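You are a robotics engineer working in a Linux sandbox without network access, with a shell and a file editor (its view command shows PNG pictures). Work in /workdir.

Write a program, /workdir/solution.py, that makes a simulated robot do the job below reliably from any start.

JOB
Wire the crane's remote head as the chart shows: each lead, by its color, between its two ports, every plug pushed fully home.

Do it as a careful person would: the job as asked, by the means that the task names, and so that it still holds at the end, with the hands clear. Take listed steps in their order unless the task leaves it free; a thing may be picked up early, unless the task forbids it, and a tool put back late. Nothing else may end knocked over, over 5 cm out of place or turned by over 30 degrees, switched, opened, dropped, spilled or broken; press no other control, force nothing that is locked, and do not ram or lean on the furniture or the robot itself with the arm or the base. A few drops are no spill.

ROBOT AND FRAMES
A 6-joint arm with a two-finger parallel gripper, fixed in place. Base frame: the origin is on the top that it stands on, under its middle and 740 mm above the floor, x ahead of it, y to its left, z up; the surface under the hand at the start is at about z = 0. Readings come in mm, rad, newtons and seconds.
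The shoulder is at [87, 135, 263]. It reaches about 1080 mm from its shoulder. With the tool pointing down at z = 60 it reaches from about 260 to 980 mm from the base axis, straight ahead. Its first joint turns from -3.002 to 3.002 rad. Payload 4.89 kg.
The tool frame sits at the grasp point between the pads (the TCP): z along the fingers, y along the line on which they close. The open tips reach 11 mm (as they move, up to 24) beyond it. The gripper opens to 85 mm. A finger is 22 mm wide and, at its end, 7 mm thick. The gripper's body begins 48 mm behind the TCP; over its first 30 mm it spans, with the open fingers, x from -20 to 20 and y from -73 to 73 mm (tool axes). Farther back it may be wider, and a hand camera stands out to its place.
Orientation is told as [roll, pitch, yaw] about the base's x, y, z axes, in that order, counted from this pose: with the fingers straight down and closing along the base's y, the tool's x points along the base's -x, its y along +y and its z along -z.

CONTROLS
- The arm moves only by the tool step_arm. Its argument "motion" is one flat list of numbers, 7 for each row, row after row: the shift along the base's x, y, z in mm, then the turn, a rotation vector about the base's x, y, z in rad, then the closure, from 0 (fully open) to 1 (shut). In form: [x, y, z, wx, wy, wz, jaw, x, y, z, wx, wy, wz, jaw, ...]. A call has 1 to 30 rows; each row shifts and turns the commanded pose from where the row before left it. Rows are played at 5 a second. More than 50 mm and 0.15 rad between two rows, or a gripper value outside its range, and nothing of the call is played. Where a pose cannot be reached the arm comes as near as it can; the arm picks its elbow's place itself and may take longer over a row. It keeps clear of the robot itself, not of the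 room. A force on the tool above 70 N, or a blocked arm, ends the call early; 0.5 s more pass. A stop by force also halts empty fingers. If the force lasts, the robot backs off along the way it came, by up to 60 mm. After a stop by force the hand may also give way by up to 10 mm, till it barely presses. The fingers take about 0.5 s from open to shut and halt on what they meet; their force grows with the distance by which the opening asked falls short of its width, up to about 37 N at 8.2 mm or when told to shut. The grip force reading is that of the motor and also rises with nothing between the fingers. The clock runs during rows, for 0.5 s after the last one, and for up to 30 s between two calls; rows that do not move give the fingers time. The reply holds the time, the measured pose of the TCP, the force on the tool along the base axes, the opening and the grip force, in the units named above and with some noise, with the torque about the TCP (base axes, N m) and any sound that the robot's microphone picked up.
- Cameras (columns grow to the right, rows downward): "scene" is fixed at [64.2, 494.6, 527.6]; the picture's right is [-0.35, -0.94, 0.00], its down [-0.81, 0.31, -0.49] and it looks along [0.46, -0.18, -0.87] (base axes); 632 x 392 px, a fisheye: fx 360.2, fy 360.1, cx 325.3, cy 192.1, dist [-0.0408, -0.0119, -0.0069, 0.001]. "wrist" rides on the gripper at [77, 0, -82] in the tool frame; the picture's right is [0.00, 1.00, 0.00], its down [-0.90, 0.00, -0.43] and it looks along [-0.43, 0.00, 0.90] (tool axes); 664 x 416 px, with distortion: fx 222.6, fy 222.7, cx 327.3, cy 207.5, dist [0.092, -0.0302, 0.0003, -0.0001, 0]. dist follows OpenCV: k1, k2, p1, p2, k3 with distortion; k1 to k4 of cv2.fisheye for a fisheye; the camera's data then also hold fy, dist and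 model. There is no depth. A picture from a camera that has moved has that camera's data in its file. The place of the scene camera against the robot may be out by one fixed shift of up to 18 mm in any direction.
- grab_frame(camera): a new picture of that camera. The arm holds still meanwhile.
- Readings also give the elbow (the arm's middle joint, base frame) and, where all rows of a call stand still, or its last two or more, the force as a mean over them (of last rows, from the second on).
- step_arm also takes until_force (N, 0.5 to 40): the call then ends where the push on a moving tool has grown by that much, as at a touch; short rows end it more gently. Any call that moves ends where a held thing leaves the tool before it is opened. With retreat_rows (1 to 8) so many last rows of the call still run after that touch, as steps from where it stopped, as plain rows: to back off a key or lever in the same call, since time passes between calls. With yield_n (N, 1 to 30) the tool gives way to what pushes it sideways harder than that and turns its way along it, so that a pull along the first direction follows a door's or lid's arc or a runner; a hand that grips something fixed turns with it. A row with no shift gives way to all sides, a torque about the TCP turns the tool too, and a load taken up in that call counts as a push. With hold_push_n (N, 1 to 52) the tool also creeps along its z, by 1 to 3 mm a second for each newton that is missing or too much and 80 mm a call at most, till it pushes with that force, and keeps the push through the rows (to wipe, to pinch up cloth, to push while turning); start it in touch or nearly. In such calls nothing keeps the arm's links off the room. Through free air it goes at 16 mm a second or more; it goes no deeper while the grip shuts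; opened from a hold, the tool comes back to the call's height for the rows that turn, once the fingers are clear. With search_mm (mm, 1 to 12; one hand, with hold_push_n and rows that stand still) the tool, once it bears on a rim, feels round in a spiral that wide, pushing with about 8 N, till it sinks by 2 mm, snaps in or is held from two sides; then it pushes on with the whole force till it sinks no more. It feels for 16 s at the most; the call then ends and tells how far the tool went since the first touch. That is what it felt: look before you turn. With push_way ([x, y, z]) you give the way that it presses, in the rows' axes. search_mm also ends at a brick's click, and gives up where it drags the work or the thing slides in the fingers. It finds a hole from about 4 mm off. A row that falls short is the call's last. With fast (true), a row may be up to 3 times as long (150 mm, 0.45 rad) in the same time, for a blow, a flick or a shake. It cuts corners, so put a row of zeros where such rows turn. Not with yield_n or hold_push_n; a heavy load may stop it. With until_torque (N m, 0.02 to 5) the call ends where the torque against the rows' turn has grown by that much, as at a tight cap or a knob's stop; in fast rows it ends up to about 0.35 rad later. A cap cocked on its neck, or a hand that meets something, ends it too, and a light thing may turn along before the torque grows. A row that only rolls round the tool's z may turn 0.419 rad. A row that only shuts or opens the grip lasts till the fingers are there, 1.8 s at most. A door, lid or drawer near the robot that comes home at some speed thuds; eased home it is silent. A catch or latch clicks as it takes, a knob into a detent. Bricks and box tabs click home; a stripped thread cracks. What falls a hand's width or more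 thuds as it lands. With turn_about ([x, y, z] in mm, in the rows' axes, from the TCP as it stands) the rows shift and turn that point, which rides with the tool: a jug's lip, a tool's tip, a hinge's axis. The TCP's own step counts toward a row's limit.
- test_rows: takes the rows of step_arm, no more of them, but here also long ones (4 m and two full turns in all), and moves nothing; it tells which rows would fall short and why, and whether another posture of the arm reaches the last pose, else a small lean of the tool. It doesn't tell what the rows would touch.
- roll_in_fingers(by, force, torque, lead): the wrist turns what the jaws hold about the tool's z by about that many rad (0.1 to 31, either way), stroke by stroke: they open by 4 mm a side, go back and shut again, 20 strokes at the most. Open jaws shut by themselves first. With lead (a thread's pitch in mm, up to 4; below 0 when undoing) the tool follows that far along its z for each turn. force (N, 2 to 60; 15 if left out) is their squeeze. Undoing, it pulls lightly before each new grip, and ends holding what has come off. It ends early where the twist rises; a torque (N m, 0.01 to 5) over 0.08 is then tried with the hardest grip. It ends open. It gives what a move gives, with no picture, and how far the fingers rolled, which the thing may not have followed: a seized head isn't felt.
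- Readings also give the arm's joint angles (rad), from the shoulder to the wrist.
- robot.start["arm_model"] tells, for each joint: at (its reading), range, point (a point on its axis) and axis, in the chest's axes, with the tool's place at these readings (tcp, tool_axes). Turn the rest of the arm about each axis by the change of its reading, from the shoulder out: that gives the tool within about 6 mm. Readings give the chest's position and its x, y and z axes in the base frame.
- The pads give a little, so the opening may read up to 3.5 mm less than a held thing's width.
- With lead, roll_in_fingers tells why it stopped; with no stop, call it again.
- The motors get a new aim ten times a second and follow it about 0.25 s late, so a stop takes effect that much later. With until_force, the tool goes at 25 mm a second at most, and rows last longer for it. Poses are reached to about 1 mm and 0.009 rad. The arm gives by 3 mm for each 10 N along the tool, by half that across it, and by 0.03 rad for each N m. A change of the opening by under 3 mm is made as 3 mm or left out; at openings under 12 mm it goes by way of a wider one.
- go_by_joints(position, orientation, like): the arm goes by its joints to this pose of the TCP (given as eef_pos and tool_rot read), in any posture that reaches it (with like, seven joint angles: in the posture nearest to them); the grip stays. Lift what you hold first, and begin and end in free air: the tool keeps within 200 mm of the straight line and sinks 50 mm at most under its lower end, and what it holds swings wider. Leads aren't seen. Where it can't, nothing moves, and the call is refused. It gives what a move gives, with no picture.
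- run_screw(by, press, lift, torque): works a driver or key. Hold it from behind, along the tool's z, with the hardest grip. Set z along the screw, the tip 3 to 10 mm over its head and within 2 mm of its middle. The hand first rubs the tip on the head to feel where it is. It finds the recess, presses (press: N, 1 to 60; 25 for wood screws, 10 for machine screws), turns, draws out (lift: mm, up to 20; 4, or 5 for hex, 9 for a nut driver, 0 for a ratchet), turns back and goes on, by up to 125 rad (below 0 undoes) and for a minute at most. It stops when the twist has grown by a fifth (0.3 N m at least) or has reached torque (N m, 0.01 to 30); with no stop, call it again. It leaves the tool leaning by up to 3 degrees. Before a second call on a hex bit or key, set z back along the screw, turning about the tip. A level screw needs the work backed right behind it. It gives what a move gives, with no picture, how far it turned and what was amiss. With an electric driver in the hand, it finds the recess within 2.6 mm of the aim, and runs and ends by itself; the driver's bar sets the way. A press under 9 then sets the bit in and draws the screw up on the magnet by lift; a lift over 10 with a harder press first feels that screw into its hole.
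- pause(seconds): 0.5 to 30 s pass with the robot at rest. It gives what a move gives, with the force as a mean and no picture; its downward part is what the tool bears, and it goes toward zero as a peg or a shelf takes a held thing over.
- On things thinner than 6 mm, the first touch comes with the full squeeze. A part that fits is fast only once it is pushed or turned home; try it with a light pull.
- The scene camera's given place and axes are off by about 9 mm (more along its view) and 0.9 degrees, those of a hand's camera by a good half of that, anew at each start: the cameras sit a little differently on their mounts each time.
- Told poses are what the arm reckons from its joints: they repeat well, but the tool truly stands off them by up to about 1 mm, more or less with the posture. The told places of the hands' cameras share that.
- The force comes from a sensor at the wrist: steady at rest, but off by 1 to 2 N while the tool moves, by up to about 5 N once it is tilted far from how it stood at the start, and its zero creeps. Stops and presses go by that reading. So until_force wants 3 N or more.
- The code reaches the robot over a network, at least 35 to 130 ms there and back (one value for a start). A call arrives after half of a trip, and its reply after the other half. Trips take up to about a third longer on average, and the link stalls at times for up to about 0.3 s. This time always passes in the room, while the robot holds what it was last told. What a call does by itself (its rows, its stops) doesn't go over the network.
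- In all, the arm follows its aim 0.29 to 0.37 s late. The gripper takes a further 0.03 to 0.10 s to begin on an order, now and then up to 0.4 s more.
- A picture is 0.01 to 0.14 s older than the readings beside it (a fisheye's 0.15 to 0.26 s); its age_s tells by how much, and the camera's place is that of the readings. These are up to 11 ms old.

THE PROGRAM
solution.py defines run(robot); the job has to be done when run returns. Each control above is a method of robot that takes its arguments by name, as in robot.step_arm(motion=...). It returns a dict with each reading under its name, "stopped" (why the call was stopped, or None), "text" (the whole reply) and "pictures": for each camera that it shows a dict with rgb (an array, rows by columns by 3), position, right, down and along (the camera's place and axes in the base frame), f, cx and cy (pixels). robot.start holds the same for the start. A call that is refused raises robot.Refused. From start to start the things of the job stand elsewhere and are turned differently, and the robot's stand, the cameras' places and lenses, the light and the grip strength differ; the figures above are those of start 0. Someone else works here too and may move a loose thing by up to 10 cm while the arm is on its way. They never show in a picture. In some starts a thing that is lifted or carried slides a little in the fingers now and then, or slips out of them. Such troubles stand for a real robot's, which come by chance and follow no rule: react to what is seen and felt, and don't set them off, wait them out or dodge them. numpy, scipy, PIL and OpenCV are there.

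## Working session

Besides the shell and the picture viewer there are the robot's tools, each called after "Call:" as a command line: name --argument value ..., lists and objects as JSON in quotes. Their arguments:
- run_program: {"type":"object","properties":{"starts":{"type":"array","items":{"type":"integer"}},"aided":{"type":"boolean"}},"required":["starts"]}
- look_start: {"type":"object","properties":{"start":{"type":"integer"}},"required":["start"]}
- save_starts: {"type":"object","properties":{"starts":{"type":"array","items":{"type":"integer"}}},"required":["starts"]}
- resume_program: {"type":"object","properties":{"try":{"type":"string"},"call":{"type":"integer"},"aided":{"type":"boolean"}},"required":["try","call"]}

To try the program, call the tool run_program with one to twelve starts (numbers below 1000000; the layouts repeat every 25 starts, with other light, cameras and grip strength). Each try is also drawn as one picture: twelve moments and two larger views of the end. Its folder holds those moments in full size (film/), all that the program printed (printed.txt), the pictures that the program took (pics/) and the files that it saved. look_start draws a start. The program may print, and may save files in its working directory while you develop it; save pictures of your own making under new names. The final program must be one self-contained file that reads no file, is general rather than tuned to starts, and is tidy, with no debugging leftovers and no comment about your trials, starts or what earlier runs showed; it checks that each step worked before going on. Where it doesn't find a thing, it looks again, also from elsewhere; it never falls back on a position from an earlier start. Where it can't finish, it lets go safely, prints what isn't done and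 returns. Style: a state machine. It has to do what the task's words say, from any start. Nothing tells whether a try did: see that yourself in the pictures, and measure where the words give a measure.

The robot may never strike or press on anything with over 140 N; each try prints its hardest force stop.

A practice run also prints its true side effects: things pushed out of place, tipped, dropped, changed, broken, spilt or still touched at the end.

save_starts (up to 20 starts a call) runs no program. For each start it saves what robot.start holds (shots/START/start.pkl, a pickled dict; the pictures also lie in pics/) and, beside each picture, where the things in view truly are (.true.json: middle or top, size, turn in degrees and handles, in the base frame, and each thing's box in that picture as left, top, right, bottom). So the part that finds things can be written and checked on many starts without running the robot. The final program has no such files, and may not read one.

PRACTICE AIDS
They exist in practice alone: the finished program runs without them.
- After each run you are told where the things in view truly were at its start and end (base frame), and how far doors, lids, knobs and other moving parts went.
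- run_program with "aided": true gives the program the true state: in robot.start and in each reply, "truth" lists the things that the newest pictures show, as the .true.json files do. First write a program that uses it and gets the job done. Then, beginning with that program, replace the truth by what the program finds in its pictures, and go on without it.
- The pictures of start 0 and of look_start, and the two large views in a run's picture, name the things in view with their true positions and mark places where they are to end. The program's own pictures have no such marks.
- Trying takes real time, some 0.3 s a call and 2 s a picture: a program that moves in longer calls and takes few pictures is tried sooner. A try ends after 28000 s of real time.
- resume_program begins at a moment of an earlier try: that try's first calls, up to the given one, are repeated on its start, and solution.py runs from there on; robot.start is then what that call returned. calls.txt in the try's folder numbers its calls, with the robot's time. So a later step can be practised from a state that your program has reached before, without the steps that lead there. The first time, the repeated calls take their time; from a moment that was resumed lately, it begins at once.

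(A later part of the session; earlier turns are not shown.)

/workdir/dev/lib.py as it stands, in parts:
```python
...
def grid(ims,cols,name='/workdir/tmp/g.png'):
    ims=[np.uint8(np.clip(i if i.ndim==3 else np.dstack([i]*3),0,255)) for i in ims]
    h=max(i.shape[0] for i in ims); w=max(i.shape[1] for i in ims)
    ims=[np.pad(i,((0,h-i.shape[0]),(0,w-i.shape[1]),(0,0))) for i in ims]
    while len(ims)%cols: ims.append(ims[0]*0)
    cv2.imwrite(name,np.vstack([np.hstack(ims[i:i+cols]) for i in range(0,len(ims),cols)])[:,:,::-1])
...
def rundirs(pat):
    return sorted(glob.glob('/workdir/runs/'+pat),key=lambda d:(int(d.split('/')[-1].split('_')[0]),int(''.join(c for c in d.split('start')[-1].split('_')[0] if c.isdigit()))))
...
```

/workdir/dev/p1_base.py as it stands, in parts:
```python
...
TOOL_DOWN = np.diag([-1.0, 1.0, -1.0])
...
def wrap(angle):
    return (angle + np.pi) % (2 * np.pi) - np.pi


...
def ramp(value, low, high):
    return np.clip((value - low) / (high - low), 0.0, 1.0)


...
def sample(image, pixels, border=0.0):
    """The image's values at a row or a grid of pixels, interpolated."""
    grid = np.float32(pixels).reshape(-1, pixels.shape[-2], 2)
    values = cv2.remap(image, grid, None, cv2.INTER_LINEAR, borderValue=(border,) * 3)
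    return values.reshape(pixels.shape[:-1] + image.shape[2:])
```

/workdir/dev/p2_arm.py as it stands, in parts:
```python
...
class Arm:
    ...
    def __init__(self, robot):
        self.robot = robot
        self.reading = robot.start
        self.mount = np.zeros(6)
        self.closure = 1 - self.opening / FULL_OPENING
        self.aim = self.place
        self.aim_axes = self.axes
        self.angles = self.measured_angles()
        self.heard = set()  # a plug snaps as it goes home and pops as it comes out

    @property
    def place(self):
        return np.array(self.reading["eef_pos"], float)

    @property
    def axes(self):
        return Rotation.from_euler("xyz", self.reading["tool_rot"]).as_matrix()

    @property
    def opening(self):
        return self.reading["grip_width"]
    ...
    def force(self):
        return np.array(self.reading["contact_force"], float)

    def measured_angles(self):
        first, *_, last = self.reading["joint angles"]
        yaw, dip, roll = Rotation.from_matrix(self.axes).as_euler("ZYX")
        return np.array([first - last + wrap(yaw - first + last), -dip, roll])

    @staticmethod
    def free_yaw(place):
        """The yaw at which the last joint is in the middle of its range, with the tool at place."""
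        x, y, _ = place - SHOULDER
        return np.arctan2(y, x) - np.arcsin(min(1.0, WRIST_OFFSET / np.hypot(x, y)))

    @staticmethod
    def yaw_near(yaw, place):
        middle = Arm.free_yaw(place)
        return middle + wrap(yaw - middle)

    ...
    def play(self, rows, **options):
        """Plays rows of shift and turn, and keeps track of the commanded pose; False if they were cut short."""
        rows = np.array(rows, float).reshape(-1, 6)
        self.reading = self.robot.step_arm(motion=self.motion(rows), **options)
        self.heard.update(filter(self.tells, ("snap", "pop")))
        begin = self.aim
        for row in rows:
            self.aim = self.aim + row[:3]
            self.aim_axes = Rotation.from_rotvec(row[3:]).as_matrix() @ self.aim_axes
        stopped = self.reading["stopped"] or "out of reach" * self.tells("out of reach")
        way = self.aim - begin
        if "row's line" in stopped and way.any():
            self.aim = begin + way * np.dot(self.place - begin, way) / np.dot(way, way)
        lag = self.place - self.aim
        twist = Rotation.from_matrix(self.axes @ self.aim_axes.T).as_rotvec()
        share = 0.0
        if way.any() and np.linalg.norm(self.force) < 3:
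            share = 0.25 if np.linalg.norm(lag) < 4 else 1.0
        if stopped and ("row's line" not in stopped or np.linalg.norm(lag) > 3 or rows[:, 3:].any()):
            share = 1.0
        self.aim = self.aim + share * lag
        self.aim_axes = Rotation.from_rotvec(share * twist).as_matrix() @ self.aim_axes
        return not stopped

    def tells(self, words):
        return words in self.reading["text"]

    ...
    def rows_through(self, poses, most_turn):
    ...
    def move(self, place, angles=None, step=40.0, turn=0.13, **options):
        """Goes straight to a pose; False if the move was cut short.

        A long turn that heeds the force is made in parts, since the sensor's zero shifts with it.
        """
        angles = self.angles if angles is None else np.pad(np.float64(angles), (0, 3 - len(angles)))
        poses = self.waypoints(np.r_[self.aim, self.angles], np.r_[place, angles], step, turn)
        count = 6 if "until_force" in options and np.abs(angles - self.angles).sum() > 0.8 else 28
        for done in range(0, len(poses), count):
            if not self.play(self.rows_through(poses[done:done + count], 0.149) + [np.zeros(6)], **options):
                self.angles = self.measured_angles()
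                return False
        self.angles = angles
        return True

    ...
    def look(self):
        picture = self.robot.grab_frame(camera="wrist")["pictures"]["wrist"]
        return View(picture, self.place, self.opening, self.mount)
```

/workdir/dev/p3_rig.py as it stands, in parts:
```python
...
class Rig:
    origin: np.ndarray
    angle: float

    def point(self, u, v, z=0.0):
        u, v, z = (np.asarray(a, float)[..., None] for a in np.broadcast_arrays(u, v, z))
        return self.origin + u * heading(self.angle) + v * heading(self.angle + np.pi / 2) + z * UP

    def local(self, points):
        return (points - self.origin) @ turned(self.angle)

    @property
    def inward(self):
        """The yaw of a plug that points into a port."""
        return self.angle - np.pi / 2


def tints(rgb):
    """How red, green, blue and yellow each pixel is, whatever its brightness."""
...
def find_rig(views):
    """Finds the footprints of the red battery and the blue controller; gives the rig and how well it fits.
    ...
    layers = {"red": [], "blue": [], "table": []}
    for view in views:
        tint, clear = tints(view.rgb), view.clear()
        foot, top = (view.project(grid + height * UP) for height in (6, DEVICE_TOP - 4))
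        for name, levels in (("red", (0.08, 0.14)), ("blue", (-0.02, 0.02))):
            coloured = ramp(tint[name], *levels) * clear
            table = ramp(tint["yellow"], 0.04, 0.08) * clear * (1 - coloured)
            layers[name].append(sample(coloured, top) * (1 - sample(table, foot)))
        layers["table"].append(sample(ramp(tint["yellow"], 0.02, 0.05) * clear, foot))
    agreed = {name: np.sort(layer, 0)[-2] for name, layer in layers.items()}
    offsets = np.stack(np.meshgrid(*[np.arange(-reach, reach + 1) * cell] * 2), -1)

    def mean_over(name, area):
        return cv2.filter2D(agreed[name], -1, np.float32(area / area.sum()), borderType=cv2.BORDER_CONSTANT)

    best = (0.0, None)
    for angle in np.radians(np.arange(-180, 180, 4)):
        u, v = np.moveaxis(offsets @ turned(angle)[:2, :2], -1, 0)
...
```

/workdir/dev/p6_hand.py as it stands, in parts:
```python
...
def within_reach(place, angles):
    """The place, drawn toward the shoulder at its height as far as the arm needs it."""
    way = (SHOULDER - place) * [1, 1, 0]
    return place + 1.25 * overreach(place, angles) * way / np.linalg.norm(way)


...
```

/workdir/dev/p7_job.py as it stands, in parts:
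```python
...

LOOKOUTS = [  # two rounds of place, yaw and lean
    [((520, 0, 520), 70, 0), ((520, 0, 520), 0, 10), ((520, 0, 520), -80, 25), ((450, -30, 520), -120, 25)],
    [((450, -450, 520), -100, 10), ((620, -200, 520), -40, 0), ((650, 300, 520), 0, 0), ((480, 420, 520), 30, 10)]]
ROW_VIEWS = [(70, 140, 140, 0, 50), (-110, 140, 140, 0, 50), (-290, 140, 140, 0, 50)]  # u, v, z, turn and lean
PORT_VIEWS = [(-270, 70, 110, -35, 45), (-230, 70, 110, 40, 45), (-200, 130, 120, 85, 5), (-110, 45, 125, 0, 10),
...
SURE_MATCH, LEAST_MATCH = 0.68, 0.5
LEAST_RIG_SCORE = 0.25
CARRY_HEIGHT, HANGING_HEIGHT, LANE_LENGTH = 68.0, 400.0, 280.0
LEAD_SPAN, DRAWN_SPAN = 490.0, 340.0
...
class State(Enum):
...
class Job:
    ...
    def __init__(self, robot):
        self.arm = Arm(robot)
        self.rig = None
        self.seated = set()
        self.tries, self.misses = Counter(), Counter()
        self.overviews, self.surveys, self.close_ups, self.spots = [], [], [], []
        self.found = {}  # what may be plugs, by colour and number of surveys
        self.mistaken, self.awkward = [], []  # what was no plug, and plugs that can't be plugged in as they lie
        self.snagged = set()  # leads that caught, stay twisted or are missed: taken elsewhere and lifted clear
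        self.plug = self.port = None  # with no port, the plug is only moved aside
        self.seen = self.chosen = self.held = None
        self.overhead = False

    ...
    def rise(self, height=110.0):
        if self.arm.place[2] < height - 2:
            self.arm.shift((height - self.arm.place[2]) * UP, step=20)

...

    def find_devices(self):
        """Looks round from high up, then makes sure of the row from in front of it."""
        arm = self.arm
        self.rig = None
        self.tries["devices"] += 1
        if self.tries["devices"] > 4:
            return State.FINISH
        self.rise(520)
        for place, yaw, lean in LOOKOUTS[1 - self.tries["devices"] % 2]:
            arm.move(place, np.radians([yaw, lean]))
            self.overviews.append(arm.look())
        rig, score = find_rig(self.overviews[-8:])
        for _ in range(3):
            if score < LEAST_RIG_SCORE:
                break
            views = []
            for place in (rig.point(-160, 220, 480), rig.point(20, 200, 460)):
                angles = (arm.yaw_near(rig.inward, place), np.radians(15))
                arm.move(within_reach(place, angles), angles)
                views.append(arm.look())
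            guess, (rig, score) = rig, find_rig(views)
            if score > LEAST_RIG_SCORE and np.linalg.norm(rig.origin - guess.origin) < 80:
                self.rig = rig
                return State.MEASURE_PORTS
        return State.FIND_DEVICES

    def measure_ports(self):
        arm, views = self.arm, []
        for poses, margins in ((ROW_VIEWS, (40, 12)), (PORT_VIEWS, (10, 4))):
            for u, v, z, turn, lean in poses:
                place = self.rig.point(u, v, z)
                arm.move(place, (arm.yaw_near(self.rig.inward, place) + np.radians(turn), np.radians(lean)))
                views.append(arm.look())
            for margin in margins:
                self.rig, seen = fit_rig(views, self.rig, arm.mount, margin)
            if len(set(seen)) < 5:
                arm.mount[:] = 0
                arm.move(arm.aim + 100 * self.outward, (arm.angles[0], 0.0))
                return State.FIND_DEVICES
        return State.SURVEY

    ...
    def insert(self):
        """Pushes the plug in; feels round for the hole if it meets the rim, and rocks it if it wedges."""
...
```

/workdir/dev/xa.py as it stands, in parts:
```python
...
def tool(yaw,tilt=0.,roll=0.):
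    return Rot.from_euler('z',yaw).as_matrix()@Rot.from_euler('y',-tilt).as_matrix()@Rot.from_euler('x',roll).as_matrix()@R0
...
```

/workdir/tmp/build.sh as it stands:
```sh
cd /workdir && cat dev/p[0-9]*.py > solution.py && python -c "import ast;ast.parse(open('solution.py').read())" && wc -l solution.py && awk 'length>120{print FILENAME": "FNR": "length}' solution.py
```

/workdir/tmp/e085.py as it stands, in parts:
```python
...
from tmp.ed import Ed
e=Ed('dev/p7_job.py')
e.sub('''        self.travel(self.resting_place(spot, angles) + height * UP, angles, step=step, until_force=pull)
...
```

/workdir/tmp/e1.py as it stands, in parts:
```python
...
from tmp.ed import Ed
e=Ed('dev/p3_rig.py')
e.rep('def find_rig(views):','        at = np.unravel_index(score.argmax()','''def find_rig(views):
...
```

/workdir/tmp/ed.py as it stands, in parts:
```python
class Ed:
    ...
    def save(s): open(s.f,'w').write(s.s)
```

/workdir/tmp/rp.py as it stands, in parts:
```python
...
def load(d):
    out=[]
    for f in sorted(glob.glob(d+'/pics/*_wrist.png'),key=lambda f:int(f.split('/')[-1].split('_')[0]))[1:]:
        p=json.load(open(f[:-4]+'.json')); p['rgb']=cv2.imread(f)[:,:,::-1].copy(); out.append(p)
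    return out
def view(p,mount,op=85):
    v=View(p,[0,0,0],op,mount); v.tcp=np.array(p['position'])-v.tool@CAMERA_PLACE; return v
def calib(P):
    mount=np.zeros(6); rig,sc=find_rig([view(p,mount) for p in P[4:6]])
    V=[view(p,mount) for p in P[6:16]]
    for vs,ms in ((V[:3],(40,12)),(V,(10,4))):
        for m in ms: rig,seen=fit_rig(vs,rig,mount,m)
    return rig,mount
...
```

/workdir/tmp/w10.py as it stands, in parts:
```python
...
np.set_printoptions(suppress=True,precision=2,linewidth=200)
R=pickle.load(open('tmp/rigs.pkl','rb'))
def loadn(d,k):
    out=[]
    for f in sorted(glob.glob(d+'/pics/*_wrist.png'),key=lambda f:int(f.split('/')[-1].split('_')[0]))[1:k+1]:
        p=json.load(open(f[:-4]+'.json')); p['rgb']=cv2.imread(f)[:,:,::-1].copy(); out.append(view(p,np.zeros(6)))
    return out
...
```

View /workdir/tmp/g.png

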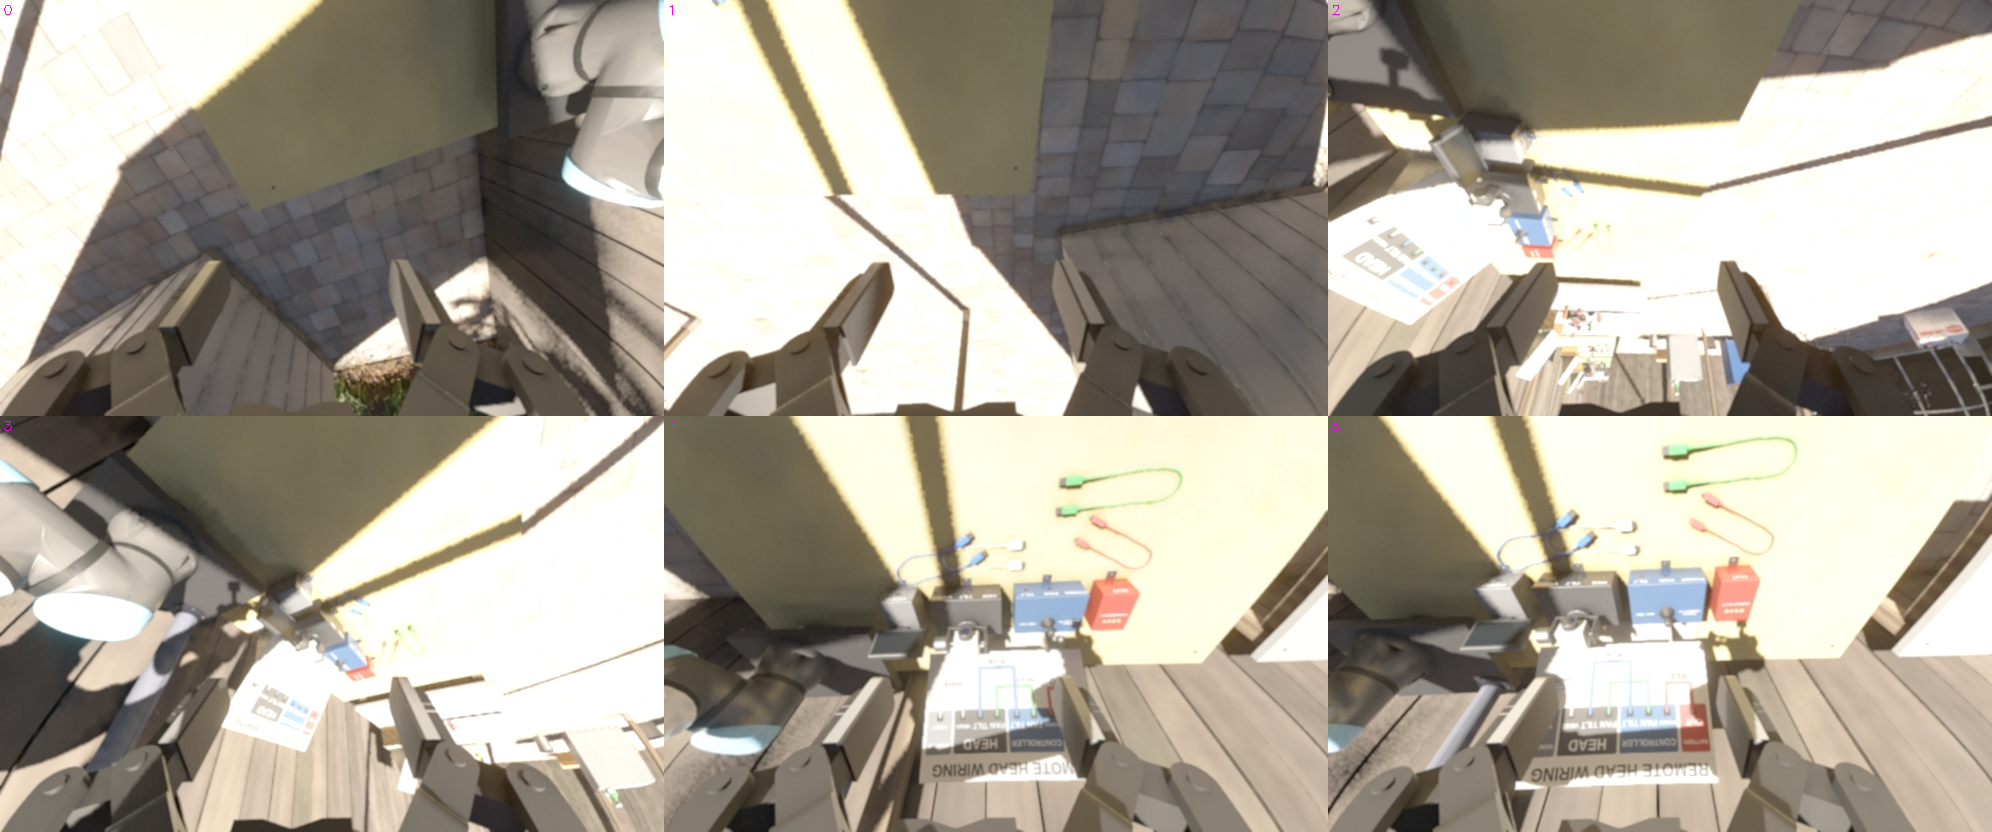

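```bash
cd /workdir && cat > tmp/e2.py <<'E'
import sys; sys.path.insert(0,'/workdir')
from tmp.ed import Ed
e=Ed('dev/p3_rig.py')
e.sub('''        layers["table"].append(sample(ramp(tint["yellow"], 0.02, 0.05) * clear, foot))
''','''        glare = ramp(np.float32(view.rgb.min(-1)), 225, 240)
        layers["table"].append(sample(np.maximum(ramp(tint["yellow"], 0.02, 0.05), glare) * clear, foot))
''')
e.save()
e=Ed('dev/p2_arm.py')
e.sub('''        self.heard.update(filter(self.tells, ("snap", "pop")))
''','''        self.heard.update(filter(self.tells, ("snap", "pop")))
        if self.bumped:
            print("The arm has met something.")
''')
e.sub('''    @staticmethod
    def waypoints(''','''    @property
    def bumped(self):
        return self.tells("was blocked") or self.tells("leant on")

    @staticmethod
    def waypoints(''')
e.sub('''        poses = self.waypoints(np.r_[self.aim, self.angles], np.r_[place, angles], step, turn)
''','''        start = np.r_[self.aim, self.angles]
        poses = self.waypoints(start, np.r_[place, angles], step, turn)
''')
e.sub('''                self.angles = self.measured_angles()
                return False
        self.angles = angles
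        return True
''','''                self.angles = self.measured_angles()
                if self.bumped:
                    self.back_off(start)
                return False
        self.angles = angles
        return True

    def back_off(self, start):
        """Goes a little of the way back toward the pose that a move began at."""
        poses = self.waypoints(np.r_[self.aim, self.angles], start, 10, 0.04)[:3]
        self.play(self.rows_through(poses, 0.149) + [np.zeros(6)])
        self.angles = self.measured_angles()
''')
e.save()
e=Ed('dev/p7_job.py')
e.rep('LOOKOUTS = [','ROW_VIEWS =','''LOOKOUT_HEIGHT = 520.0
LOOKOUTS = [(450, 0, -120, 25), (520, 30, -80, 25), (520, 80, -30, 15), (520, 80, 15, 0),
            (520, 80, 70, 0)]  # x, y, yaw and lean, all with the forearm straight ahead
RIG_SCORES = (0.6, 0.45, 0.3, 0.2)  # the least that is believed, in one round of looks after another
''')
e.sub('''LEAST_RIG_SCORE = 0.25
''','')
e.sub('''        self.rig = None
        self.seated = set()
''','''        self.home = np.r_[self.arm.place[:2], LOOKOUT_HEIGHT]
        self.rig = None
        self.seated = set()
''')
e.rep('    def find_devices(self):','    def measure_ports(self):','''    def lookouts(self, count):
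        """The poses of a round of looks: by turns over the hand's first place and ahead, as the room is unknown."""
        if count % 2:
            return [((x, y, LOOKOUT_HEIGHT), np.radians([yaw + 10 * (count - 1), lean]))
                    for x, y, yaw, lean in LOOKOUTS]
        return [(self.home, (self.arm.free_yaw(self.home) + turn, 0.0))
                for turn in np.radians(np.linspace(150, -150, 6 + count // 2))]

    def look_from(self, place, angles):
        """Takes a picture from a pose, going slowly, as the way there may not be free."""
        self.arm.move(within_reach(np.float64(place), angles), angles, step=12)
        return self.arm.look()

    def find_devices(self):
        """Looks round from high up, then makes sure of the row from in front of it."""
        count, self.rig = self.tries["devices"], None
        if count == len(RIG_SCORES):
            return State.FINISH
        self.tries["devices"] += 1
        self.rise(LOOKOUT_HEIGHT)
        self.overviews += [self.look_from(*pose) for pose in self.lookouts(count)]
        rig, score = find_rig(self.overviews[-12:])
        for _ in range(3):
            if score < RIG_SCORES[count]:
                break
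            views = [self.look_from(place, (self.arm.yaw_near(rig.inward, place), np.radians(15)))
                     for place in (rig.point(-160, 220, 480), rig.point(20, 200, 460))]
            guess, (rig, score) = rig, find_rig(views)
            if score >= RIG_SCORES[count] and np.linalg.norm(rig.origin - guess.origin) < 80:
                self.rig = rig
                return State.MEASURE_PORTS
        return State.FIND_DEVICES

''')
e.save()
E
python tmp/e2.py && sh tmp/build.sh && python tmp/unused.py; grep -n "home" dev/p7_job.py | head -30; python - <<'E'
import sys; sys.path.insert(0,'/workdir')
from tmp.w10 import *
for n in (615,130,250,23,147,509):
    d=[d for d in rundirs('*') if 31<=int(d.split('/')[-1][:3])<=84 and int(d.split('start')[-1])==n][0]
    V=loadn(d,6); print(n,ev(V[:4],n),ev(V[4:],n),flush=True)
E
```

```text
1824 solution.py
64:        self.home = np.r_[self.arm.place[:2], LOOKOUT_HEIGHT]
144:        return [(self.home, (self.arm.free_yaw(self.home) + turn, 0.0))
197:        if self.looks_seated(self.port) or self.feels_home(self.port):
205:                       if port in self.seated and (self.looks_seated(port) or self.feels_home(port))}
284:        filled = {port for colour in missing for port in self.open_ports(colour) if self.feels_home(port)}
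490:        homeward = 0.5 * self.tries["laid", colour] * bool(self.anchors(colour) and not by_cable)
491:        home = rig.point(self.open_ports(colour)[0].u, 150)
501:                    + self.strain(place, angles) + homeward * np.linalg.norm(spot - home)
656:        home = np.mean([port.u for port in self.open_ports(self.plug.colour)])
660:                + np.sum(3 * np.maximum(0, abs(v - 310) - 25) + 0.3 * abs(u - home)))
686:        """The hand's pose that brings a plug, held so, before its port, gap short of home."""
692:        """How far the held plug is from home."""
729:    def push_home(self, rest):
730:        """Pushes on in short steps till the plug has snapped in and is home, or is stopped before."""
764:        self.push_home(rest)
769:                self.push_home(rest)
800:    def feels_home(self, port):
815:    def press_home(self):
817:        self.seated = {port for port in PORTS if port in self.seated and self.feels_home(port)}
846:    print("Not done: " + ", ".join(missing) if missing else "All eight plugs are home.")
615 0.60   1.13  
130 0.33X  0.31X 
250 0.79   1.13  
23 0.59   1.19  
147 0.55   1.04  
509 0.64   1.08  
```

```bash
cd /workdir && sed -i 's/self\.home\b/self.first_place/g' dev/p7_job.py && sh tmp/build.sh && python tmp/unused.py; sed -n 138,148p dev/p7_job.py; cp solution.py old/sol_088.py; mkdir -p old/dev088 && cp dev/p*.py old/dev088/
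```

```text
1824 solution.py

    def lookouts(self, count):
        """The poses of a round of looks: by turns over the hand's first place and ahead, as the room is unknown."""
        if count % 2:
            return [((x, y, LOOKOUT_HEIGHT), np.radians([yaw + 10 * (count - 1), lean]))
                    for x, y, yaw, lean in LOOKOUTS]
        return [(self.first_place, (self.arm.free_yaw(self.first_place) + turn, 0.0))
                for turn in np.radians(np.linspace(150, -150, 6 + count // 2))]

    def look_from(self, place, angles):
        """Takes a picture from a pose, going slowly, as the way there may not be free."""
```

Call:
run_program --starts '[623,625,627,628,629,630,631,635,637,645,646,647]'

```text
start 623: the program ran to its end; ended at 691 s after 460 calls; force stops 0; side effects: none; picture: runs/088_start623/film.png
truly, at the start (base frame, mm): red lead middle [394.0, -838.0, 4.0]; red plug middle [383.0, -723.0, 7.0], turned 18.0 degrees; red plug middle [333.0, -741.0, 7.0], turned 19.0 degrees; green lead middle [409.0, -765.0, 3.0]; green plug middle [406.0, -633.0, 7.0], turned 14.0 degrees; green plug middle [355.0, -646.0, 7.0], turned 9.0 degrees; blue lead middle [458.0, -490.0, 3.0]; blue plug middle [547.0, -586.0, 7.0], turned -149.0 degrees; blue plug middle [503.0, -613.0, 7.0], turned -149.0 degrees; white lead middle [321.0, -420.0, 3.0]; white plug middle [366.0, -526.0, 7.0], turned -170.0 degrees; white plug middle [314.0, -535.0, 7.0], turned -170.0 degrees; wiring chart middle [-19.0, -570.0, 183.0], turned 90.0 degrees
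truly, at the end (base frame, mm): red lead middle [350.0, -802.0, 22.0]; red plug middle [241.0, -750.0, 40.0], turned 90.0 degrees; red plug middle [241.0, -855.0, 40.0], turned 90.0 degrees; green lead middle [362.0, -614.0, 20.0]; green plug middle [239.0, -535.0, 40.0], turned 90.0 degrees; green plug middle [239.0, -690.0, 40.0], turned 90.0 degrees; blue lead middle [362.0, -551.0, 21.0]; blue plug middle [239.0, -630.0, 40.0], turned 90.0 degrees; blue plug middle [239.0, -475.0, 40.0], turned 90.0 degrees; white lead middle [349.0, -357.0, 22.0]; white plug middle [242.0, -415.0, 40.0], turned 90.0 degrees; white plug middle [241.0, -300.0, 40.0], turned 90.0 degrees
All eight plugs are home.

start 625: the program ran to its end; ended at 676 s after 466 calls; force stops 0; side effects: none; picture: runs/088_start625/film.png
truly, at the start (base frame, mm): red lead middle [781.0, 295.0, 3.0]; red plug middle [678.0, 345.0, 7.0], turned 77.0 degrees; red plug middle [666.0, 295.0, 7.0], turned 77.0 degrees; green lead middle [726.0, 425.0, 3.0]; green plug middle [598.0, 457.0, 7.0], turned 88.0 degrees; green plug middle [596.0, 405.0, 7.0], turned 88.0 degrees; blue lead middle [379.0, 549.0, 3.0]; blue plug middle [500.0, 499.0, 7.0], turned -124.0 degrees; blue plug middle [471.0, 456.0, 7.0], turned -124.0 degrees; white lead middle [336.0, 317.0, 3.0]; white plug middle [447.0, 347.0, 7.0], turned -89.0 degrees; white plug middle [449.0, 295.0, 7.0], turned -89.0 degrees
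truly, at the end (base frame, mm): red lead middle [752.0, 350.0, 22.0]; red plug middle [700.0, 241.0, 40.0], turned -180.0 degrees; red plug middle [805.0, 241.0, 40.0], turned -180.0 degrees; green lead middle [564.0, 362.0, 19.0]; green plug middle [485.0, 239.0, 40.0], turned -180.0 degrees; green plug middle [640.0, 240.0, 40.0], turned -180.0 degrees; blue lead middle [502.0, 362.0, 21.0]; blue plug middle [580.0, 239.0, 40.0], turned -180.0 degrees; blue plug middle [425.0, 239.0, 40.0], turned -180.0 degrees; white lead middle [308.0, 349.0, 21.0]; white plug middle [365.0, 241.0, 40.0], turned -180.0 degrees; white plug middle [250.0, 242.0, 40.0], turned 180.0 degrees
All eight plugs are home.

start 627: the program ran to its end; ended at 824 s after 496 calls; force stops 0; side effects: none; picture: runs/088_start627/film.png
truly, at the start (base frame, mm): red lead middle [760.0, 303.0, 4.0]; red plug middle [663.0, 363.0, 7.0], turned 72.0 degrees; red plug middle [645.0, 313.0, 7.0], turned 71.0 degrees; green lead middle [649.0, 358.0, 3.0]; green plug middle [538.0, 429.0, 7.0], turned 69.0 degrees; green plug middle [520.0, 380.0, 7.0], turned 69.0 degrees; blue lead middle [312.0, 393.0, 4.0]; blue plug middle [427.0, 451.0, 7.0], turned -77.0 degrees; blue plug middle [445.0, 402.0, 7.0], turned -73.0 degrees; white lead middle [270.0, 358.0, 4.0]; white plug middle [382.0, 320.0, 7.0], turned -117.0 degrees; white plug middle [352.0, 281.0, 7.0], turned -120.0 degrees; wiring chart middle [520.0, -18.0, 183.0], turned -180.0 degrees
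truly, at the end (base frame, mm): red lead middle [752.0, 350.0, 22.0]; red plug middle [700.0, 242.0, 40.0], turned 180.0 degrees; red plug middle [805.0, 242.0, 40.0], turned -180.0 degrees; green lead middle [563.0, 362.0, 20.0]; green plug middle [485.0, 240.0, 40.0], turned 180.0 degrees; green plug middle [640.0, 240.0, 40.0], turned -180.0 degrees; blue lead middle [505.0, 362.0, 19.0]; blue plug middle [580.0, 240.0, 40.0], turned -180.0 degrees; blue plug middle [425.0, 240.0, 40.0], turned -180.0 degrees; white lead middle [311.0, 349.0, 21.0]; white plug middle [365.0, 242.0, 40.0], turned -180.0 degrees; white plug middle [250.0, 242.0, 40.0], turned -180.0 degrees
All eight plugs are home.

start 628: the program ran to its end; ended at 883 s after 548 calls; force stops 0; side effects: none; picture: runs/088_start628/film.png
truly, at the start (base frame, mm): red lead middle [757.0, -333.0, 3.0]; red plug middle [711.0, -228.0, 7.0], turned 37.0 degrees; red plug middle [669.0, -259.0, 7.0], turned 37.0 degrees; green lead middle [620.0, -215.0, 3.0]; green plug middle [559.0, -164.0, 7.0], turned 15.0 degrees; green plug middle [509.0, -177.0, 7.0], turned 15.0 degrees; blue lead middle [462.0, 38.0, 3.0]; blue plug middle [587.0, -2.0, 7.0], turned -119.0 degrees; blue plug middle [562.0, -47.0, 7.0], turned -119.0 degrees; white lead middle [552.0, -58.0, 3.0]; white plug middle [657.0, -97.0, 7.0], turned -157.0 degrees; white plug middle [609.0, -117.0, 7.0], turned -157.0 degrees; wiring chart middle [336.0, -418.0, 183.0], turned 136.0 degrees
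truly, at the end (base frame, mm): red lead middle [744.0, -320.0, 21.0]; red plug middle [704.0, -434.0, 39.0], turned 135.0 degrees; green lead middle [587.0, -164.0, 19.0]; green plug middle [477.0, -209.0, 40.0], turned 135.0 degrees; green plug middle [586.0, -319.0, 40.0], turned 135.0 degrees; blue lead middle [577.0, -137.0, 19.0]; blue plug middle [544.0, -276.0, 40.0], turned 135.0 degrees; blue plug middle [434.0, -167.0, 40.0], turned 135.0 degrees; white lead middle [436.0, -43.0, 30.0]; white plug middle [312.0, -41.0, 40.0], turned -45.0 degrees; white plug middle [393.0, -123.0, 40.0], turned 135.0 degrees
All eight plugs are home.

start 629: the program ran to its end; ended at 948 s after 577 calls; force stops 0; side effects: none; picture: runs/088_start629/film.png
truly, at the start (base frame, mm): red lead middle [827.0, 310.0, 3.0]; red plug middle [735.0, 379.0, 7.0], turned 66.0 degrees; red plug middle [714.0, 331.0, 7.0], turned 66.0 degrees; green lead middle [711.0, 384.0, 3.0]; green plug middle [582.0, 410.0, 7.0], turned 90.0 degrees; green plug middle [582.0, 358.0, 7.0], turned 90.0 degrees; blue lead middle [261.0, 356.0, 3.0]; blue plug middle [389.0, 387.0, 7.0], turned -88.0 degrees; blue plug middle [391.0, 335.0, 7.0], turned -88.0 degrees; white lead middle [400.0, 334.0, 3.0]; white plug middle [514.0, 349.0, 7.0], turned -96.0 degrees; white plug middle [509.0, 298.0, 7.0], turned -95.0 degrees
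truly, at the end (base frame, mm): red lead middle [753.0, 350.0, 22.0]; red plug middle [700.0, 241.0, 40.0], turned 180.0 degrees; red plug middle [805.0, 241.0, 40.0], turned -180.0 degrees; green lead middle [565.0, 359.0, 17.0]; green plug middle [485.0, 239.0, 40.0], turned -180.0 degrees; green plug middle [640.0, 240.0, 40.0], turned -180.0 degrees; blue lead middle [501.0, 362.0, 25.0]; blue plug middle [425.0, 239.0, 40.0], turned 0.0 degrees; blue plug middle [580.0, 239.0, 40.0], turned 0.0 degrees; white lead middle [307.0, 349.0, 21.0]; white plug middle [365.0, 242.0, 40.0], turned -179.0 degrees; white plug middle [250.0, 242.0, 40.0], turned 180.0 degrees
All eight plugs are home.

start 630: the program ran to its end; ended at 1072 s after 631 calls; force stops 0; side effects: none; picture: runs/088_start630/film.png
truly, at the start (base frame, mm): red lead middle [679.0, 344.0, 4.0]; red plug middle [563.0, 357.0, 7.0], turned 95.0 degrees; red plug middle [571.0, 306.0, 7.0], turned 96.0 degrees; green lead middle [671.0, 359.0, 4.0]; green plug middle [581.0, 452.0, 7.0], turned 61.0 degrees; green plug middle [549.0, 409.0, 7.0], turned 53.0 degrees; blue lead middle [252.0, 334.0, 3.0]; blue plug middle [341.0, 430.0, 7.0], turned -54.0 degrees; blue plug middle [371.0, 388.0, 7.0], turned -54.0 degrees; white lead middle [347.0, 342.0, 4.0]; white plug middle [462.0, 363.0, 7.0], turned -98.0 degrees; white plug middle [455.0, 312.0, 7.0], turned -98.0 degrees
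truly, at the end (base frame, mm): red lead middle [752.0, 350.0, 22.0]; red plug middle [700.0, 241.0, 40.0], turned 180.0 degrees; red plug middle [805.0, 241.0, 40.0], turned -180.0 degrees; green lead middle [564.0, 362.0, 20.0]; green plug middle [485.0, 240.0, 40.0], turned -180.0 degrees; green plug middle [640.0, 239.0, 40.0], turned -180.0 degrees; blue lead middle [527.0, 348.0, 43.0]; blue plug middle [425.0, 239.0, 40.0], turned 180.0 degrees; blue plug middle [580.0, 239.0, 40.0], turned 0.0 degrees; white lead middle [302.0, 349.0, 22.0]; white plug middle [365.0, 241.0, 40.0], turned -180.0 degrees; white plug middle [250.0, 242.0, 40.0], turned 180.0 degrees
All eight plugs are home.

start 631: the program ran to its end; ended at 713 s after 497 calls; force stops 0; side effects: none; picture: runs/088_start631/film.png
truly, at the start (base frame, mm): red lead middle [823.0, -366.0, 3.0]; red plug middle [720.0, -315.0, 7.0], turned 77.0 degrees; red plug middle [708.0, -365.0, 7.0], turned 77.0 degrees; green lead middle [603.0, -272.0, 3.0]; green plug middle [565.0, -152.0, 7.0], turned 20.0 degrees; green plug middle [516.0, -170.0, 7.0], turned 20.0 degrees; blue lead middle [547.0, 113.0, 3.0]; blue plug middle [612.0, -1.0, 7.0], turned -162.0 degrees; blue plug middle [563.0, -17.0, 7.0], turned -162.0 degrees; white lead middle [411.0, 11.0, 3.0]; white plug middle [507.0, -53.0, 7.0], turned -137.0 degrees; white plug middle [469.0, -88.0, 7.0], turned -137.0 degrees; wiring chart middle [319.0, -416.0, 183.0], turned 135.0 degrees
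truly, at the end (base frame, mm): red lead middle [744.0, -320.0, 21.0]; green lead middle [612.0, -172.0, 20.0]; green plug middle [477.0, -209.0, 40.0], turned 135.0 degrees; green plug middle [587.0, -319.0, 40.0], turned 135.0 degrees; blue lead middle [575.0, -134.0, 21.0]; blue plug middle [544.0, -276.0, 40.0], turned 135.0 degrees; blue plug middle [435.0, -166.0, 40.0], turned 135.0 degrees; white lead middle [429.0, -6.0, 22.0]; white plug middle [394.0, -123.0, 40.0], turned 135.0 degrees; white plug middle [312.0, -42.0, 40.0], turned 135.0 degrees
All eight plugs are home.

start 635: the program ran to its end; ended at 872 s after 538 calls; force stops 0; side effects: none; picture: runs/088_start635/film.png
truly, at the start (base frame, mm): red lead middle [293.0, -830.0, 3.0]; red plug middle [363.0, -744.0, 7.0], turned -33.0 degrees; red plug middle [320.0, -716.0, 7.0], turned -33.0 degrees; green lead middle [350.0, -709.0, 7.0]; green plug middle [334.0, -639.0, 7.0], turned -28.0 degrees; green plug middle [288.0, -614.0, 7.0], turned -28.0 degrees; blue lead middle [449.0, -298.0, 3.0]; blue plug middle [450.0, -429.0, 7.0], turned 169.0 degrees; blue plug middle [399.0, -419.0, 7.0], turned 169.0 degrees; white lead middle [389.0, -459.0, 3.0]; white plug middle [359.0, -570.0, 6.0], turned 152.0 degrees; white plug middle [313.0, -546.0, 6.0], turned 152.0 degrees
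truly, at the end (base frame, mm): red lead middle [349.0, -792.0, 22.0]; red plug middle [241.0, -750.0, 40.0], turned 90.0 degrees; green lead middle [347.0, -578.0, 26.0]; green plug middle [239.0, -535.0, 40.0], turned 90.0 degrees; green plug middle [239.0, -690.0, 40.0], turned 90.0 degrees; blue lead middle [362.0, -551.0, 25.0]; blue plug middle [239.0, -475.0, 40.0], turned -90.0 degrees; blue plug middle [239.0, -630.0, 40.0], turned -90.0 degrees; white lead middle [349.0, -357.0, 22.0]; white plug middle [241.0, -415.0, 40.0], turned 90.0 degrees; white plug middle [241.0, -300.0, 40.0], turned 90.0 degrees
All eight plugs are home.

start 637: the program ran to its end; ended at 785 s after 536 calls; force stops 0; side effects: none; picture: runs/088_start637/film.png
truly, at the start (base frame, mm): red lead middle [189.0, -778.0, 3.0]; red plug middle [256.0, -686.0, 7.0], turned -26.0 degrees; red plug middle [209.0, -663.0, 7.0], turned -26.0 degrees; green lead middle [295.0, -681.0, 3.0]; green plug middle [319.0, -554.0, 7.0], turned -4.0 degrees; green plug middle [268.0, -551.0, 7.0], turned -4.0 degrees; blue lead middle [436.0, -482.0, 3.0]; blue plug middle [428.0, -613.0, 7.0], turned 165.0 degrees; blue plug middle [377.0, -599.0, 7.0], turned 165.0 degrees; white lead middle [223.0, -293.0, 3.0]; white plug middle [224.0, -408.0, 7.0], turned 167.0 degrees; white plug middle [173.0, -397.0, 7.0], turned 167.0 degrees
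truly, at the end (base frame, mm): red lead middle [250.0, -798.0, 23.0]; red plug middle [141.0, -750.0, 41.0], turned 90.0 degrees; red plug middle [141.0, -855.0, 40.0], turned 90.0 degrees; green lead middle [262.0, -609.0, 20.0]; green plug middle [139.0, -535.0, 40.0], turned 90.0 degrees; green plug middle [139.0, -690.0, 40.0], turned 90.0 degrees; blue lead middle [262.0, -552.0, 21.0]; blue plug middle [139.0, -630.0, 40.0], turned 90.0 degrees; blue plug middle [139.0, -475.0, 40.0], turned 90.0 degrees; white lead middle [249.0, -358.0, 21.0]; white plug middle [141.0, -415.0, 40.0], turned 90.0 degrees; white plug middle [142.0, -300.0, 40.0], turned 90.0 degrees
All eight plugs are home.

start 645: the program ran to its end; ended at 922 s after 565 calls; force stops 0; side effects: none; picture: runs/088_start645/film.png
truly, at the start (base frame, mm): red lead middle [682.0, 269.0, 5.0]; red plug middle [587.0, 322.0, 7.0], turned 65.0 degrees; red plug middle [565.0, 275.0, 7.0], turned 65.0 degrees; green lead middle [816.0, 358.0, 3.0]; green plug middle [704.0, 428.0, 7.0], turned 70.0 degrees; green plug middle [686.0, 379.0, 7.0], turned 70.0 degrees; blue lead middle [330.0, 379.0, 4.0]; blue plug middle [444.0, 436.0, 7.0], turned -83.0 degrees; blue plug middle [465.0, 387.0, 7.0], turned -79.0 degrees; white lead middle [372.0, 352.0, 3.0]; white plug middle [486.0, 333.0, 7.0], turned -113.0 degrees; white plug middle [465.0, 285.0, 7.0], turned -113.0 degrees; wiring chart middle [605.0, -14.0, 183.0], turned 178.0 degrees
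truly, at the end (base frame, mm): red lead middle [741.0, 348.0, 23.0]; red plug middle [700.0, 242.0, 40.0], turned -180.0 degrees; red plug middle [805.0, 242.0, 40.0], turned -180.0 degrees; green lead middle [563.0, 362.0, 23.0]; green plug middle [640.0, 240.0, 40.0], turned 0.0 degrees; green plug middle [485.0, 240.0, 40.0], turned 0.0 degrees; blue lead middle [501.0, 362.0, 20.0]; blue plug middle [580.0, 240.0, 40.0], turned -180.0 degrees; blue plug middle [425.0, 240.0, 40.0], turned 180.0 degrees; white lead middle [307.0, 349.0, 22.0]; white plug middle [365.0, 242.0, 40.0], turned -180.0 degrees; white plug middle [250.0, 242.0, 40.0], turned -180.0 degrees
All eight plugs are home.

start 646: the program ran to its end; ended at 840 s after 495 calls; force stops 0; side effects: none; picture: runs/088_start646/film.png
truly, at the start (base frame, mm): red lead middle [767.0, 287.0, 3.0]; red plug middle [664.0, 335.0, 7.0], turned 75.0 degrees; red plug middle [650.0, 285.0, 7.0], turned 75.0 degrees; green lead middle [691.0, 365.0, 3.0]; green plug middle [586.0, 436.0, 7.0], turned 59.0 degrees; green plug middle [560.0, 391.0, 7.0], turned 59.0 degrees; blue lead middle [291.0, 346.0, 4.0]; blue plug middle [374.0, 446.0, 7.0], turned -55.0 degrees; blue plug middle [409.0, 407.0, 7.0], turned -50.0 degrees; white lead middle [264.0, 309.0, 6.0]; white plug middle [378.0, 339.0, 7.0], turned -84.0 degrees; white plug middle [373.0, 286.0, 7.0], turned -86.0 degrees
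truly, at the end (base frame, mm): red lead middle [748.0, 349.0, 20.0]; red plug middle [700.0, 241.0, 40.0], turned 180.0 degrees; red plug middle [805.0, 241.0, 40.0], turned 180.0 degrees; green lead middle [556.0, 361.0, 19.0]; green plug middle [485.0, 239.0, 40.0], turned 180.0 degrees; green plug middle [640.0, 240.0, 40.0], turned -180.0 degrees; blue lead middle [505.0, 362.0, 20.0]; blue plug middle [580.0, 239.0, 40.0], turned -180.0 degrees; blue plug middle [425.0, 239.0, 40.0], turned 180.0 degrees; white lead middle [308.0, 348.0, 20.0]; white plug middle [365.0, 242.0, 40.0], turned -180.0 degrees; white plug middle [250.0, 241.0, 40.0], turned 180.0 degrees
All eight plugs are home.

start 647: the program ran to its end; ended at 1032 s after 592 calls; force stops 0; side effects: none; picture: runs/088_start647/film.png
truly, at the start (base frame, mm): red lead middle [364.0, -765.0, 3.0]; red plug middle [344.0, -648.0, 7.0], turned 36.0 degrees; red plug middle [302.0, -678.0, 7.0], turned 36.0 degrees; green lead middle [421.0, -855.0, 3.0]; green plug middle [467.0, -732.0, 7.0], turned -9.0 degrees; green plug middle [415.0, -723.0, 7.0], turned -9.0 degrees; blue lead middle [401.0, -347.0, 4.0]; blue plug middle [404.0, -478.0, 7.0], turned 170.0 degrees; blue plug middle [353.0, -469.0, 7.0], turned 168.0 degrees; white lead middle [367.0, -459.0, 3.0]; white plug middle [384.0, -572.0, 7.0], turned 175.0 degrees; white plug middle [332.0, -568.0, 7.0], turned 175.0 degrees
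truly, at the end (base frame, mm): red lead middle [347.0, -820.0, 22.0]; red plug middle [241.0, -750.0, 40.0], turned 90.0 degrees; red plug middle [241.0, -855.0, 40.0], turned 90.0 degrees; green lead middle [361.0, -614.0, 18.0]; green plug middle [239.0, -535.0, 40.0], turned 90.0 degrees; green plug middle [240.0, -690.0, 40.0], turned 90.0 degrees; blue lead middle [361.0, -550.0, 24.0]; blue plug middle [239.0, -475.0, 40.0], turned -90.0 degrees; blue plug middle [239.0, -630.0, 40.0], turned -90.0 degrees; white lead middle [349.0, -357.0, 22.0]; white plug middle [241.0, -415.0, 40.0], turned 90.0 degrees; white plug middle [241.0, -300.0, 40.0], turned 90.0 degrees
All eight plugs are home.
```

```bash
cd /workdir && python - <<'E'
import sys; sys.path.insert(0,'/workdir')
from tmp.ed import Ed
e=Ed('tmp/rp.py')
e.sub("""    mount=np.zeros(6); rig,sc=find_rig([view(p,mount) for p in P[4:6]])
    V=[view(p,mount) for p in P[6:16]]""","""    mount=np.zeros(6); k=next(i for i,p in enumerate(P) if view(p,mount).tcp[2]<200); rig,sc=find_rig([view(p,mount) for p in P[k-2:k]])
    V=[view(p,mount) for p in P[k:k+10]]""")
e.save()
from tmp.rp import *
np.set_printoptions(suppress=True,precision=0)
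R=pickle.load(open('tmp/rigs.pkl','rb'))
from tmp.w10 import loadn
for d in sorted(glob.glob('runs/088*')):
    V=loadn(d,30); k=next(i for i,v in enumerate(V) if v.tcp[2]<200); n=int(d[-3:])
    print(n,k,Rig(*R[n%25]).local(V[0].tcp)[:2],open(d+'/printed.txt').read().strip())
E
cat tmp/endred.py | head -20; python tmp/endred.py 088_start628 088_start631 088_start635
```

```text
623 8 [-115.57  -67.9 ] All eight plugs are home.
625 8 [-456.92  244.92] All eight plugs are home.
627 8 [-176.4  -193.24] All eight plugs are home.
628 8 [-69.74  98.84] All eight plugs are home.
629 8 [-283.73  164.16] All eight plugs are home.
630 8 [-195.87  148.69] All eight plugs are home.
631 8 [-177.98 -101.81] All eight plugs are home.
635 8 [-332.76  128.79] All eight plugs are home.
637 9 [-195.01  194.28] All eight plugs are home.
645 8 [-153.1  -132.13] All eight plugs are home.
646 8 [-505.75  189.54] All eight plugs are home.
647 8 [-347.59   64.46] All eight plugs are home.
import sys; sys.path.insert(0,'/workdir')
from tmp.rp import *
import glob
ims=[]
for r in sys.argv[1:]:
    fs=sorted(glob.glob('/workdir/runs/'+r+'/pics/*_wrist.png'),key=lambda f:int(f.split('/')[-1].split('_')[0]))[-8:]
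    for f in fs[:2]:
        im=cv2.imread(f)[...,::-1]
        ims.append(label(cv2.resize(im[:240,120:544],None,fx=1,fy=1),r[-3:]))
grid(ims,4)
```

View /workdir/tmp/g.png

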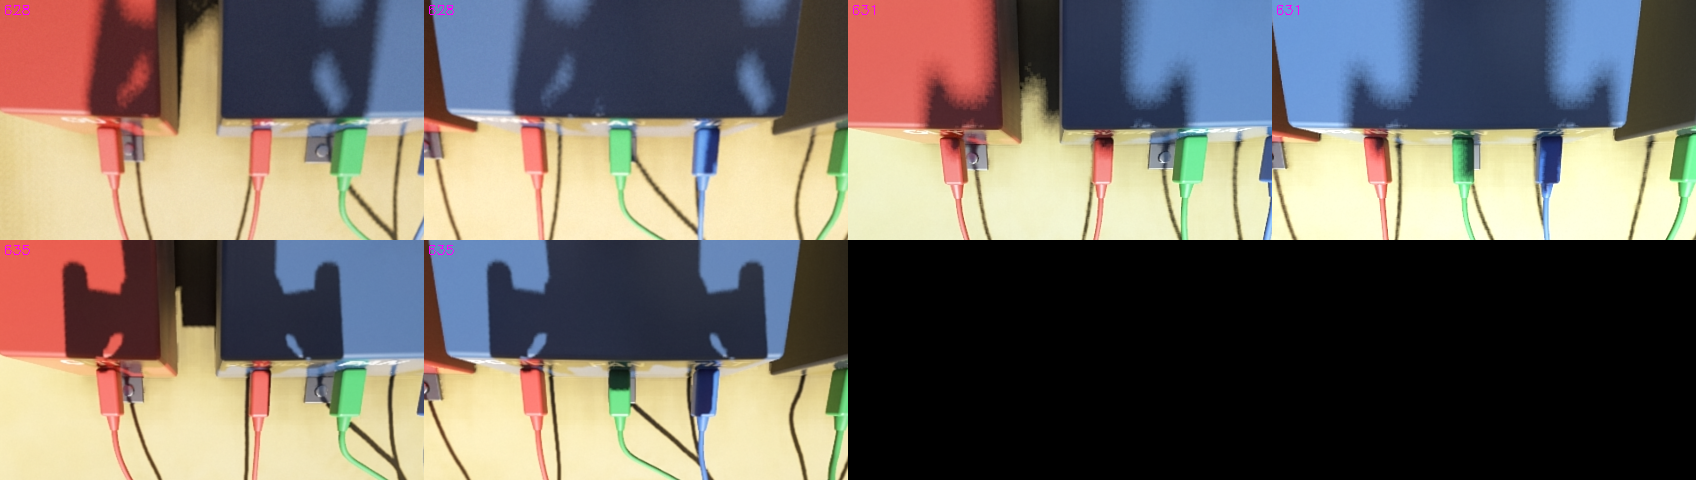

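```bash
cd /workdir && python - <<'E'
import sys; sys.path.insert(0,'/workdir')
from tmp.w10 import *
np.set_printoptions(suppress=True,precision=0)
for n in (637,623):
  V=loadn('runs/088_start%d'%n,18); rig=Rig(*R[n%25])
  for i,v in enumerate(V): 
    if i>4: print(n,i,rig.local(v.tcp),v.tcp,np.degrees(Rotation.from_matrix(v.tool@TOOL_DOWN).as_euler('ZYX')))
E
sed -n 14,32p runs/088_start637/calls.txt | tr '\n' ';'
```

```text
637 5 [-195.  195.  520.] [ 325. -495.  520.] [134.   0.   0.]
637 6 [-150.  239.  480.] [ 369. -540.  480.] [178. -15.   0.]
637 7 [ -2. 201. 460.] [ 331. -688.  460.] [178. -15.   0.]
637 8 [ 85. 170. 273.] [ 300. -775.  273.] [169. -35.   0.]
637 9 [-23. 204. 141.] [ 335. -667.  140.] [162. -50.  -0.]
637 10 [-194.  260.  140.] [ 391. -496.  140.] [162. -50.  -0.]
637 11 [-689.  317.  520.] [449.  -1. 520.] [-120.  -25.    0.]
637 12 [-719.  388.  520.] [520.  29. 520.] [-80. -25.  -0.]
637 13 [-770.  389.  520.] [521.  80. 520.] [-30. -15.  -0.]
637 14 [-770.  388.  520.] [520.  80. 520.] [15.  0.  0.]
637 15 [-770.  388.  520.] [520.  80. 520.] [70. -0.  0.]
637 16 [-143.  237.  482.] [ 368. -547.  482.] [178. -15.   0.]
637 17 [  0. 199. 460.] [ 329. -690.  460.] [178. -15.   0.]
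623 5 [-116.  -68.  519.] [ 162. -574.  519.] [117.   0.  -0.]
623 6 [-155.  227.  479.] [ 457. -534.  479.] [178. -15.  -0.]
623 7 [-41. 167. 460.] [ 397. -649.  460.] [178. -15.  -0.]
623 8 [ 69. 143. 148.] [ 373. -758.  148.] [178. -49.   0.]
623 9 [-109.  149.  139.] [ 379. -581.  139.] [178. -50.  -0.]
623 10 [-288.  155.  139.] [ 385. -402.  139.] [178. -50.  -0.]
623 11 [-268.   65.  109.] [ 294. -421.  109.] [145. -45.  -0.]
623 12 [-228.   65.  109.] [ 294. -461.  109.] [-140.  -45.   -0.]
623 13 [-198.  125.  118.] [ 355. -491.  118.] [-95.  -5.   0.]
623 14 [-109.   39.  123.] [ 268. -581.  123.] [180. -10.   0.]
623 15 [-48. 110. 119.] [ 340. -642.  118.] [107.  -6.  -0.]
623 16 [ 12.  64. 109.] [ 294. -701.  109.] [140. -45.   0.]
623 17 [ 22.  64. 109.] [ 294. -712.  109.] [-145.  -45.    0.]
14 23.8 s step_arm;15 23.9 s grab_frame;16 27.3 s step_arm;17 27.4 s grab_frame;18 31.2 s step_arm;19 31.3 s grab_frame;20 33.1 s step_arm;21 33.2 s grab_frame;22 35.2 s step_arm;23 35.2 s grab_frame;24 37.7 s step_arm;25 42.3 s step_arm;26 48.8 s step_arm;27 53.0 s step_arm;28 53.0 s grab_frame;29 55.3 s step_arm;30 55.4 s grab_frame;31 58.0 s step_arm;32 58.0 s grab_frame;
```

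```bash
cd /workdir && cat > tmp/w12.py <<'E'
import sys; sys.path.insert(0,'/workdir')
from tmp.w10 import *
np.set_printoptions(suppress=True,precision=0)
n=int(sys.argv[1][-3:]); V=loadn('runs/'+sys.argv[1],18); true=Rig(*R[n%25])
for a,b in ((0,6),(6,8),(16,18),(0,8)):
    r,sc=find_rig(V[a:b]); print(a,b,round(sc,2),true.local(r.origin),np.degrees(wrap(r.angle-true.angle)).round())
ims=[]
for v in V[6:8]:
    t=tints(v.rgb); ims+=[v.rgb,255*np.dstack([ramp(t['red'],.08,.14),ramp(t['yellow'],.04,.08)*.5,ramp(t['blue'],-.02,.02)]),255*np.dstack([ramp(t['red'],.08,.14),ramp(t['yellow'],.04,.08)*.5,ramp(t['blue'],.015,.05)])]
grid(ims,3)
E
python tmp/w12.py 088_start637
```

```text
0 6 1.02 [ 2. 14.  0.] -2.0
6 8 0.83 [40. 38.  0.] -18.0
16 18 0.8 [45. 38.  0.] -18.0
0 8 0.86 [21. 27.  0.] -10.0
```

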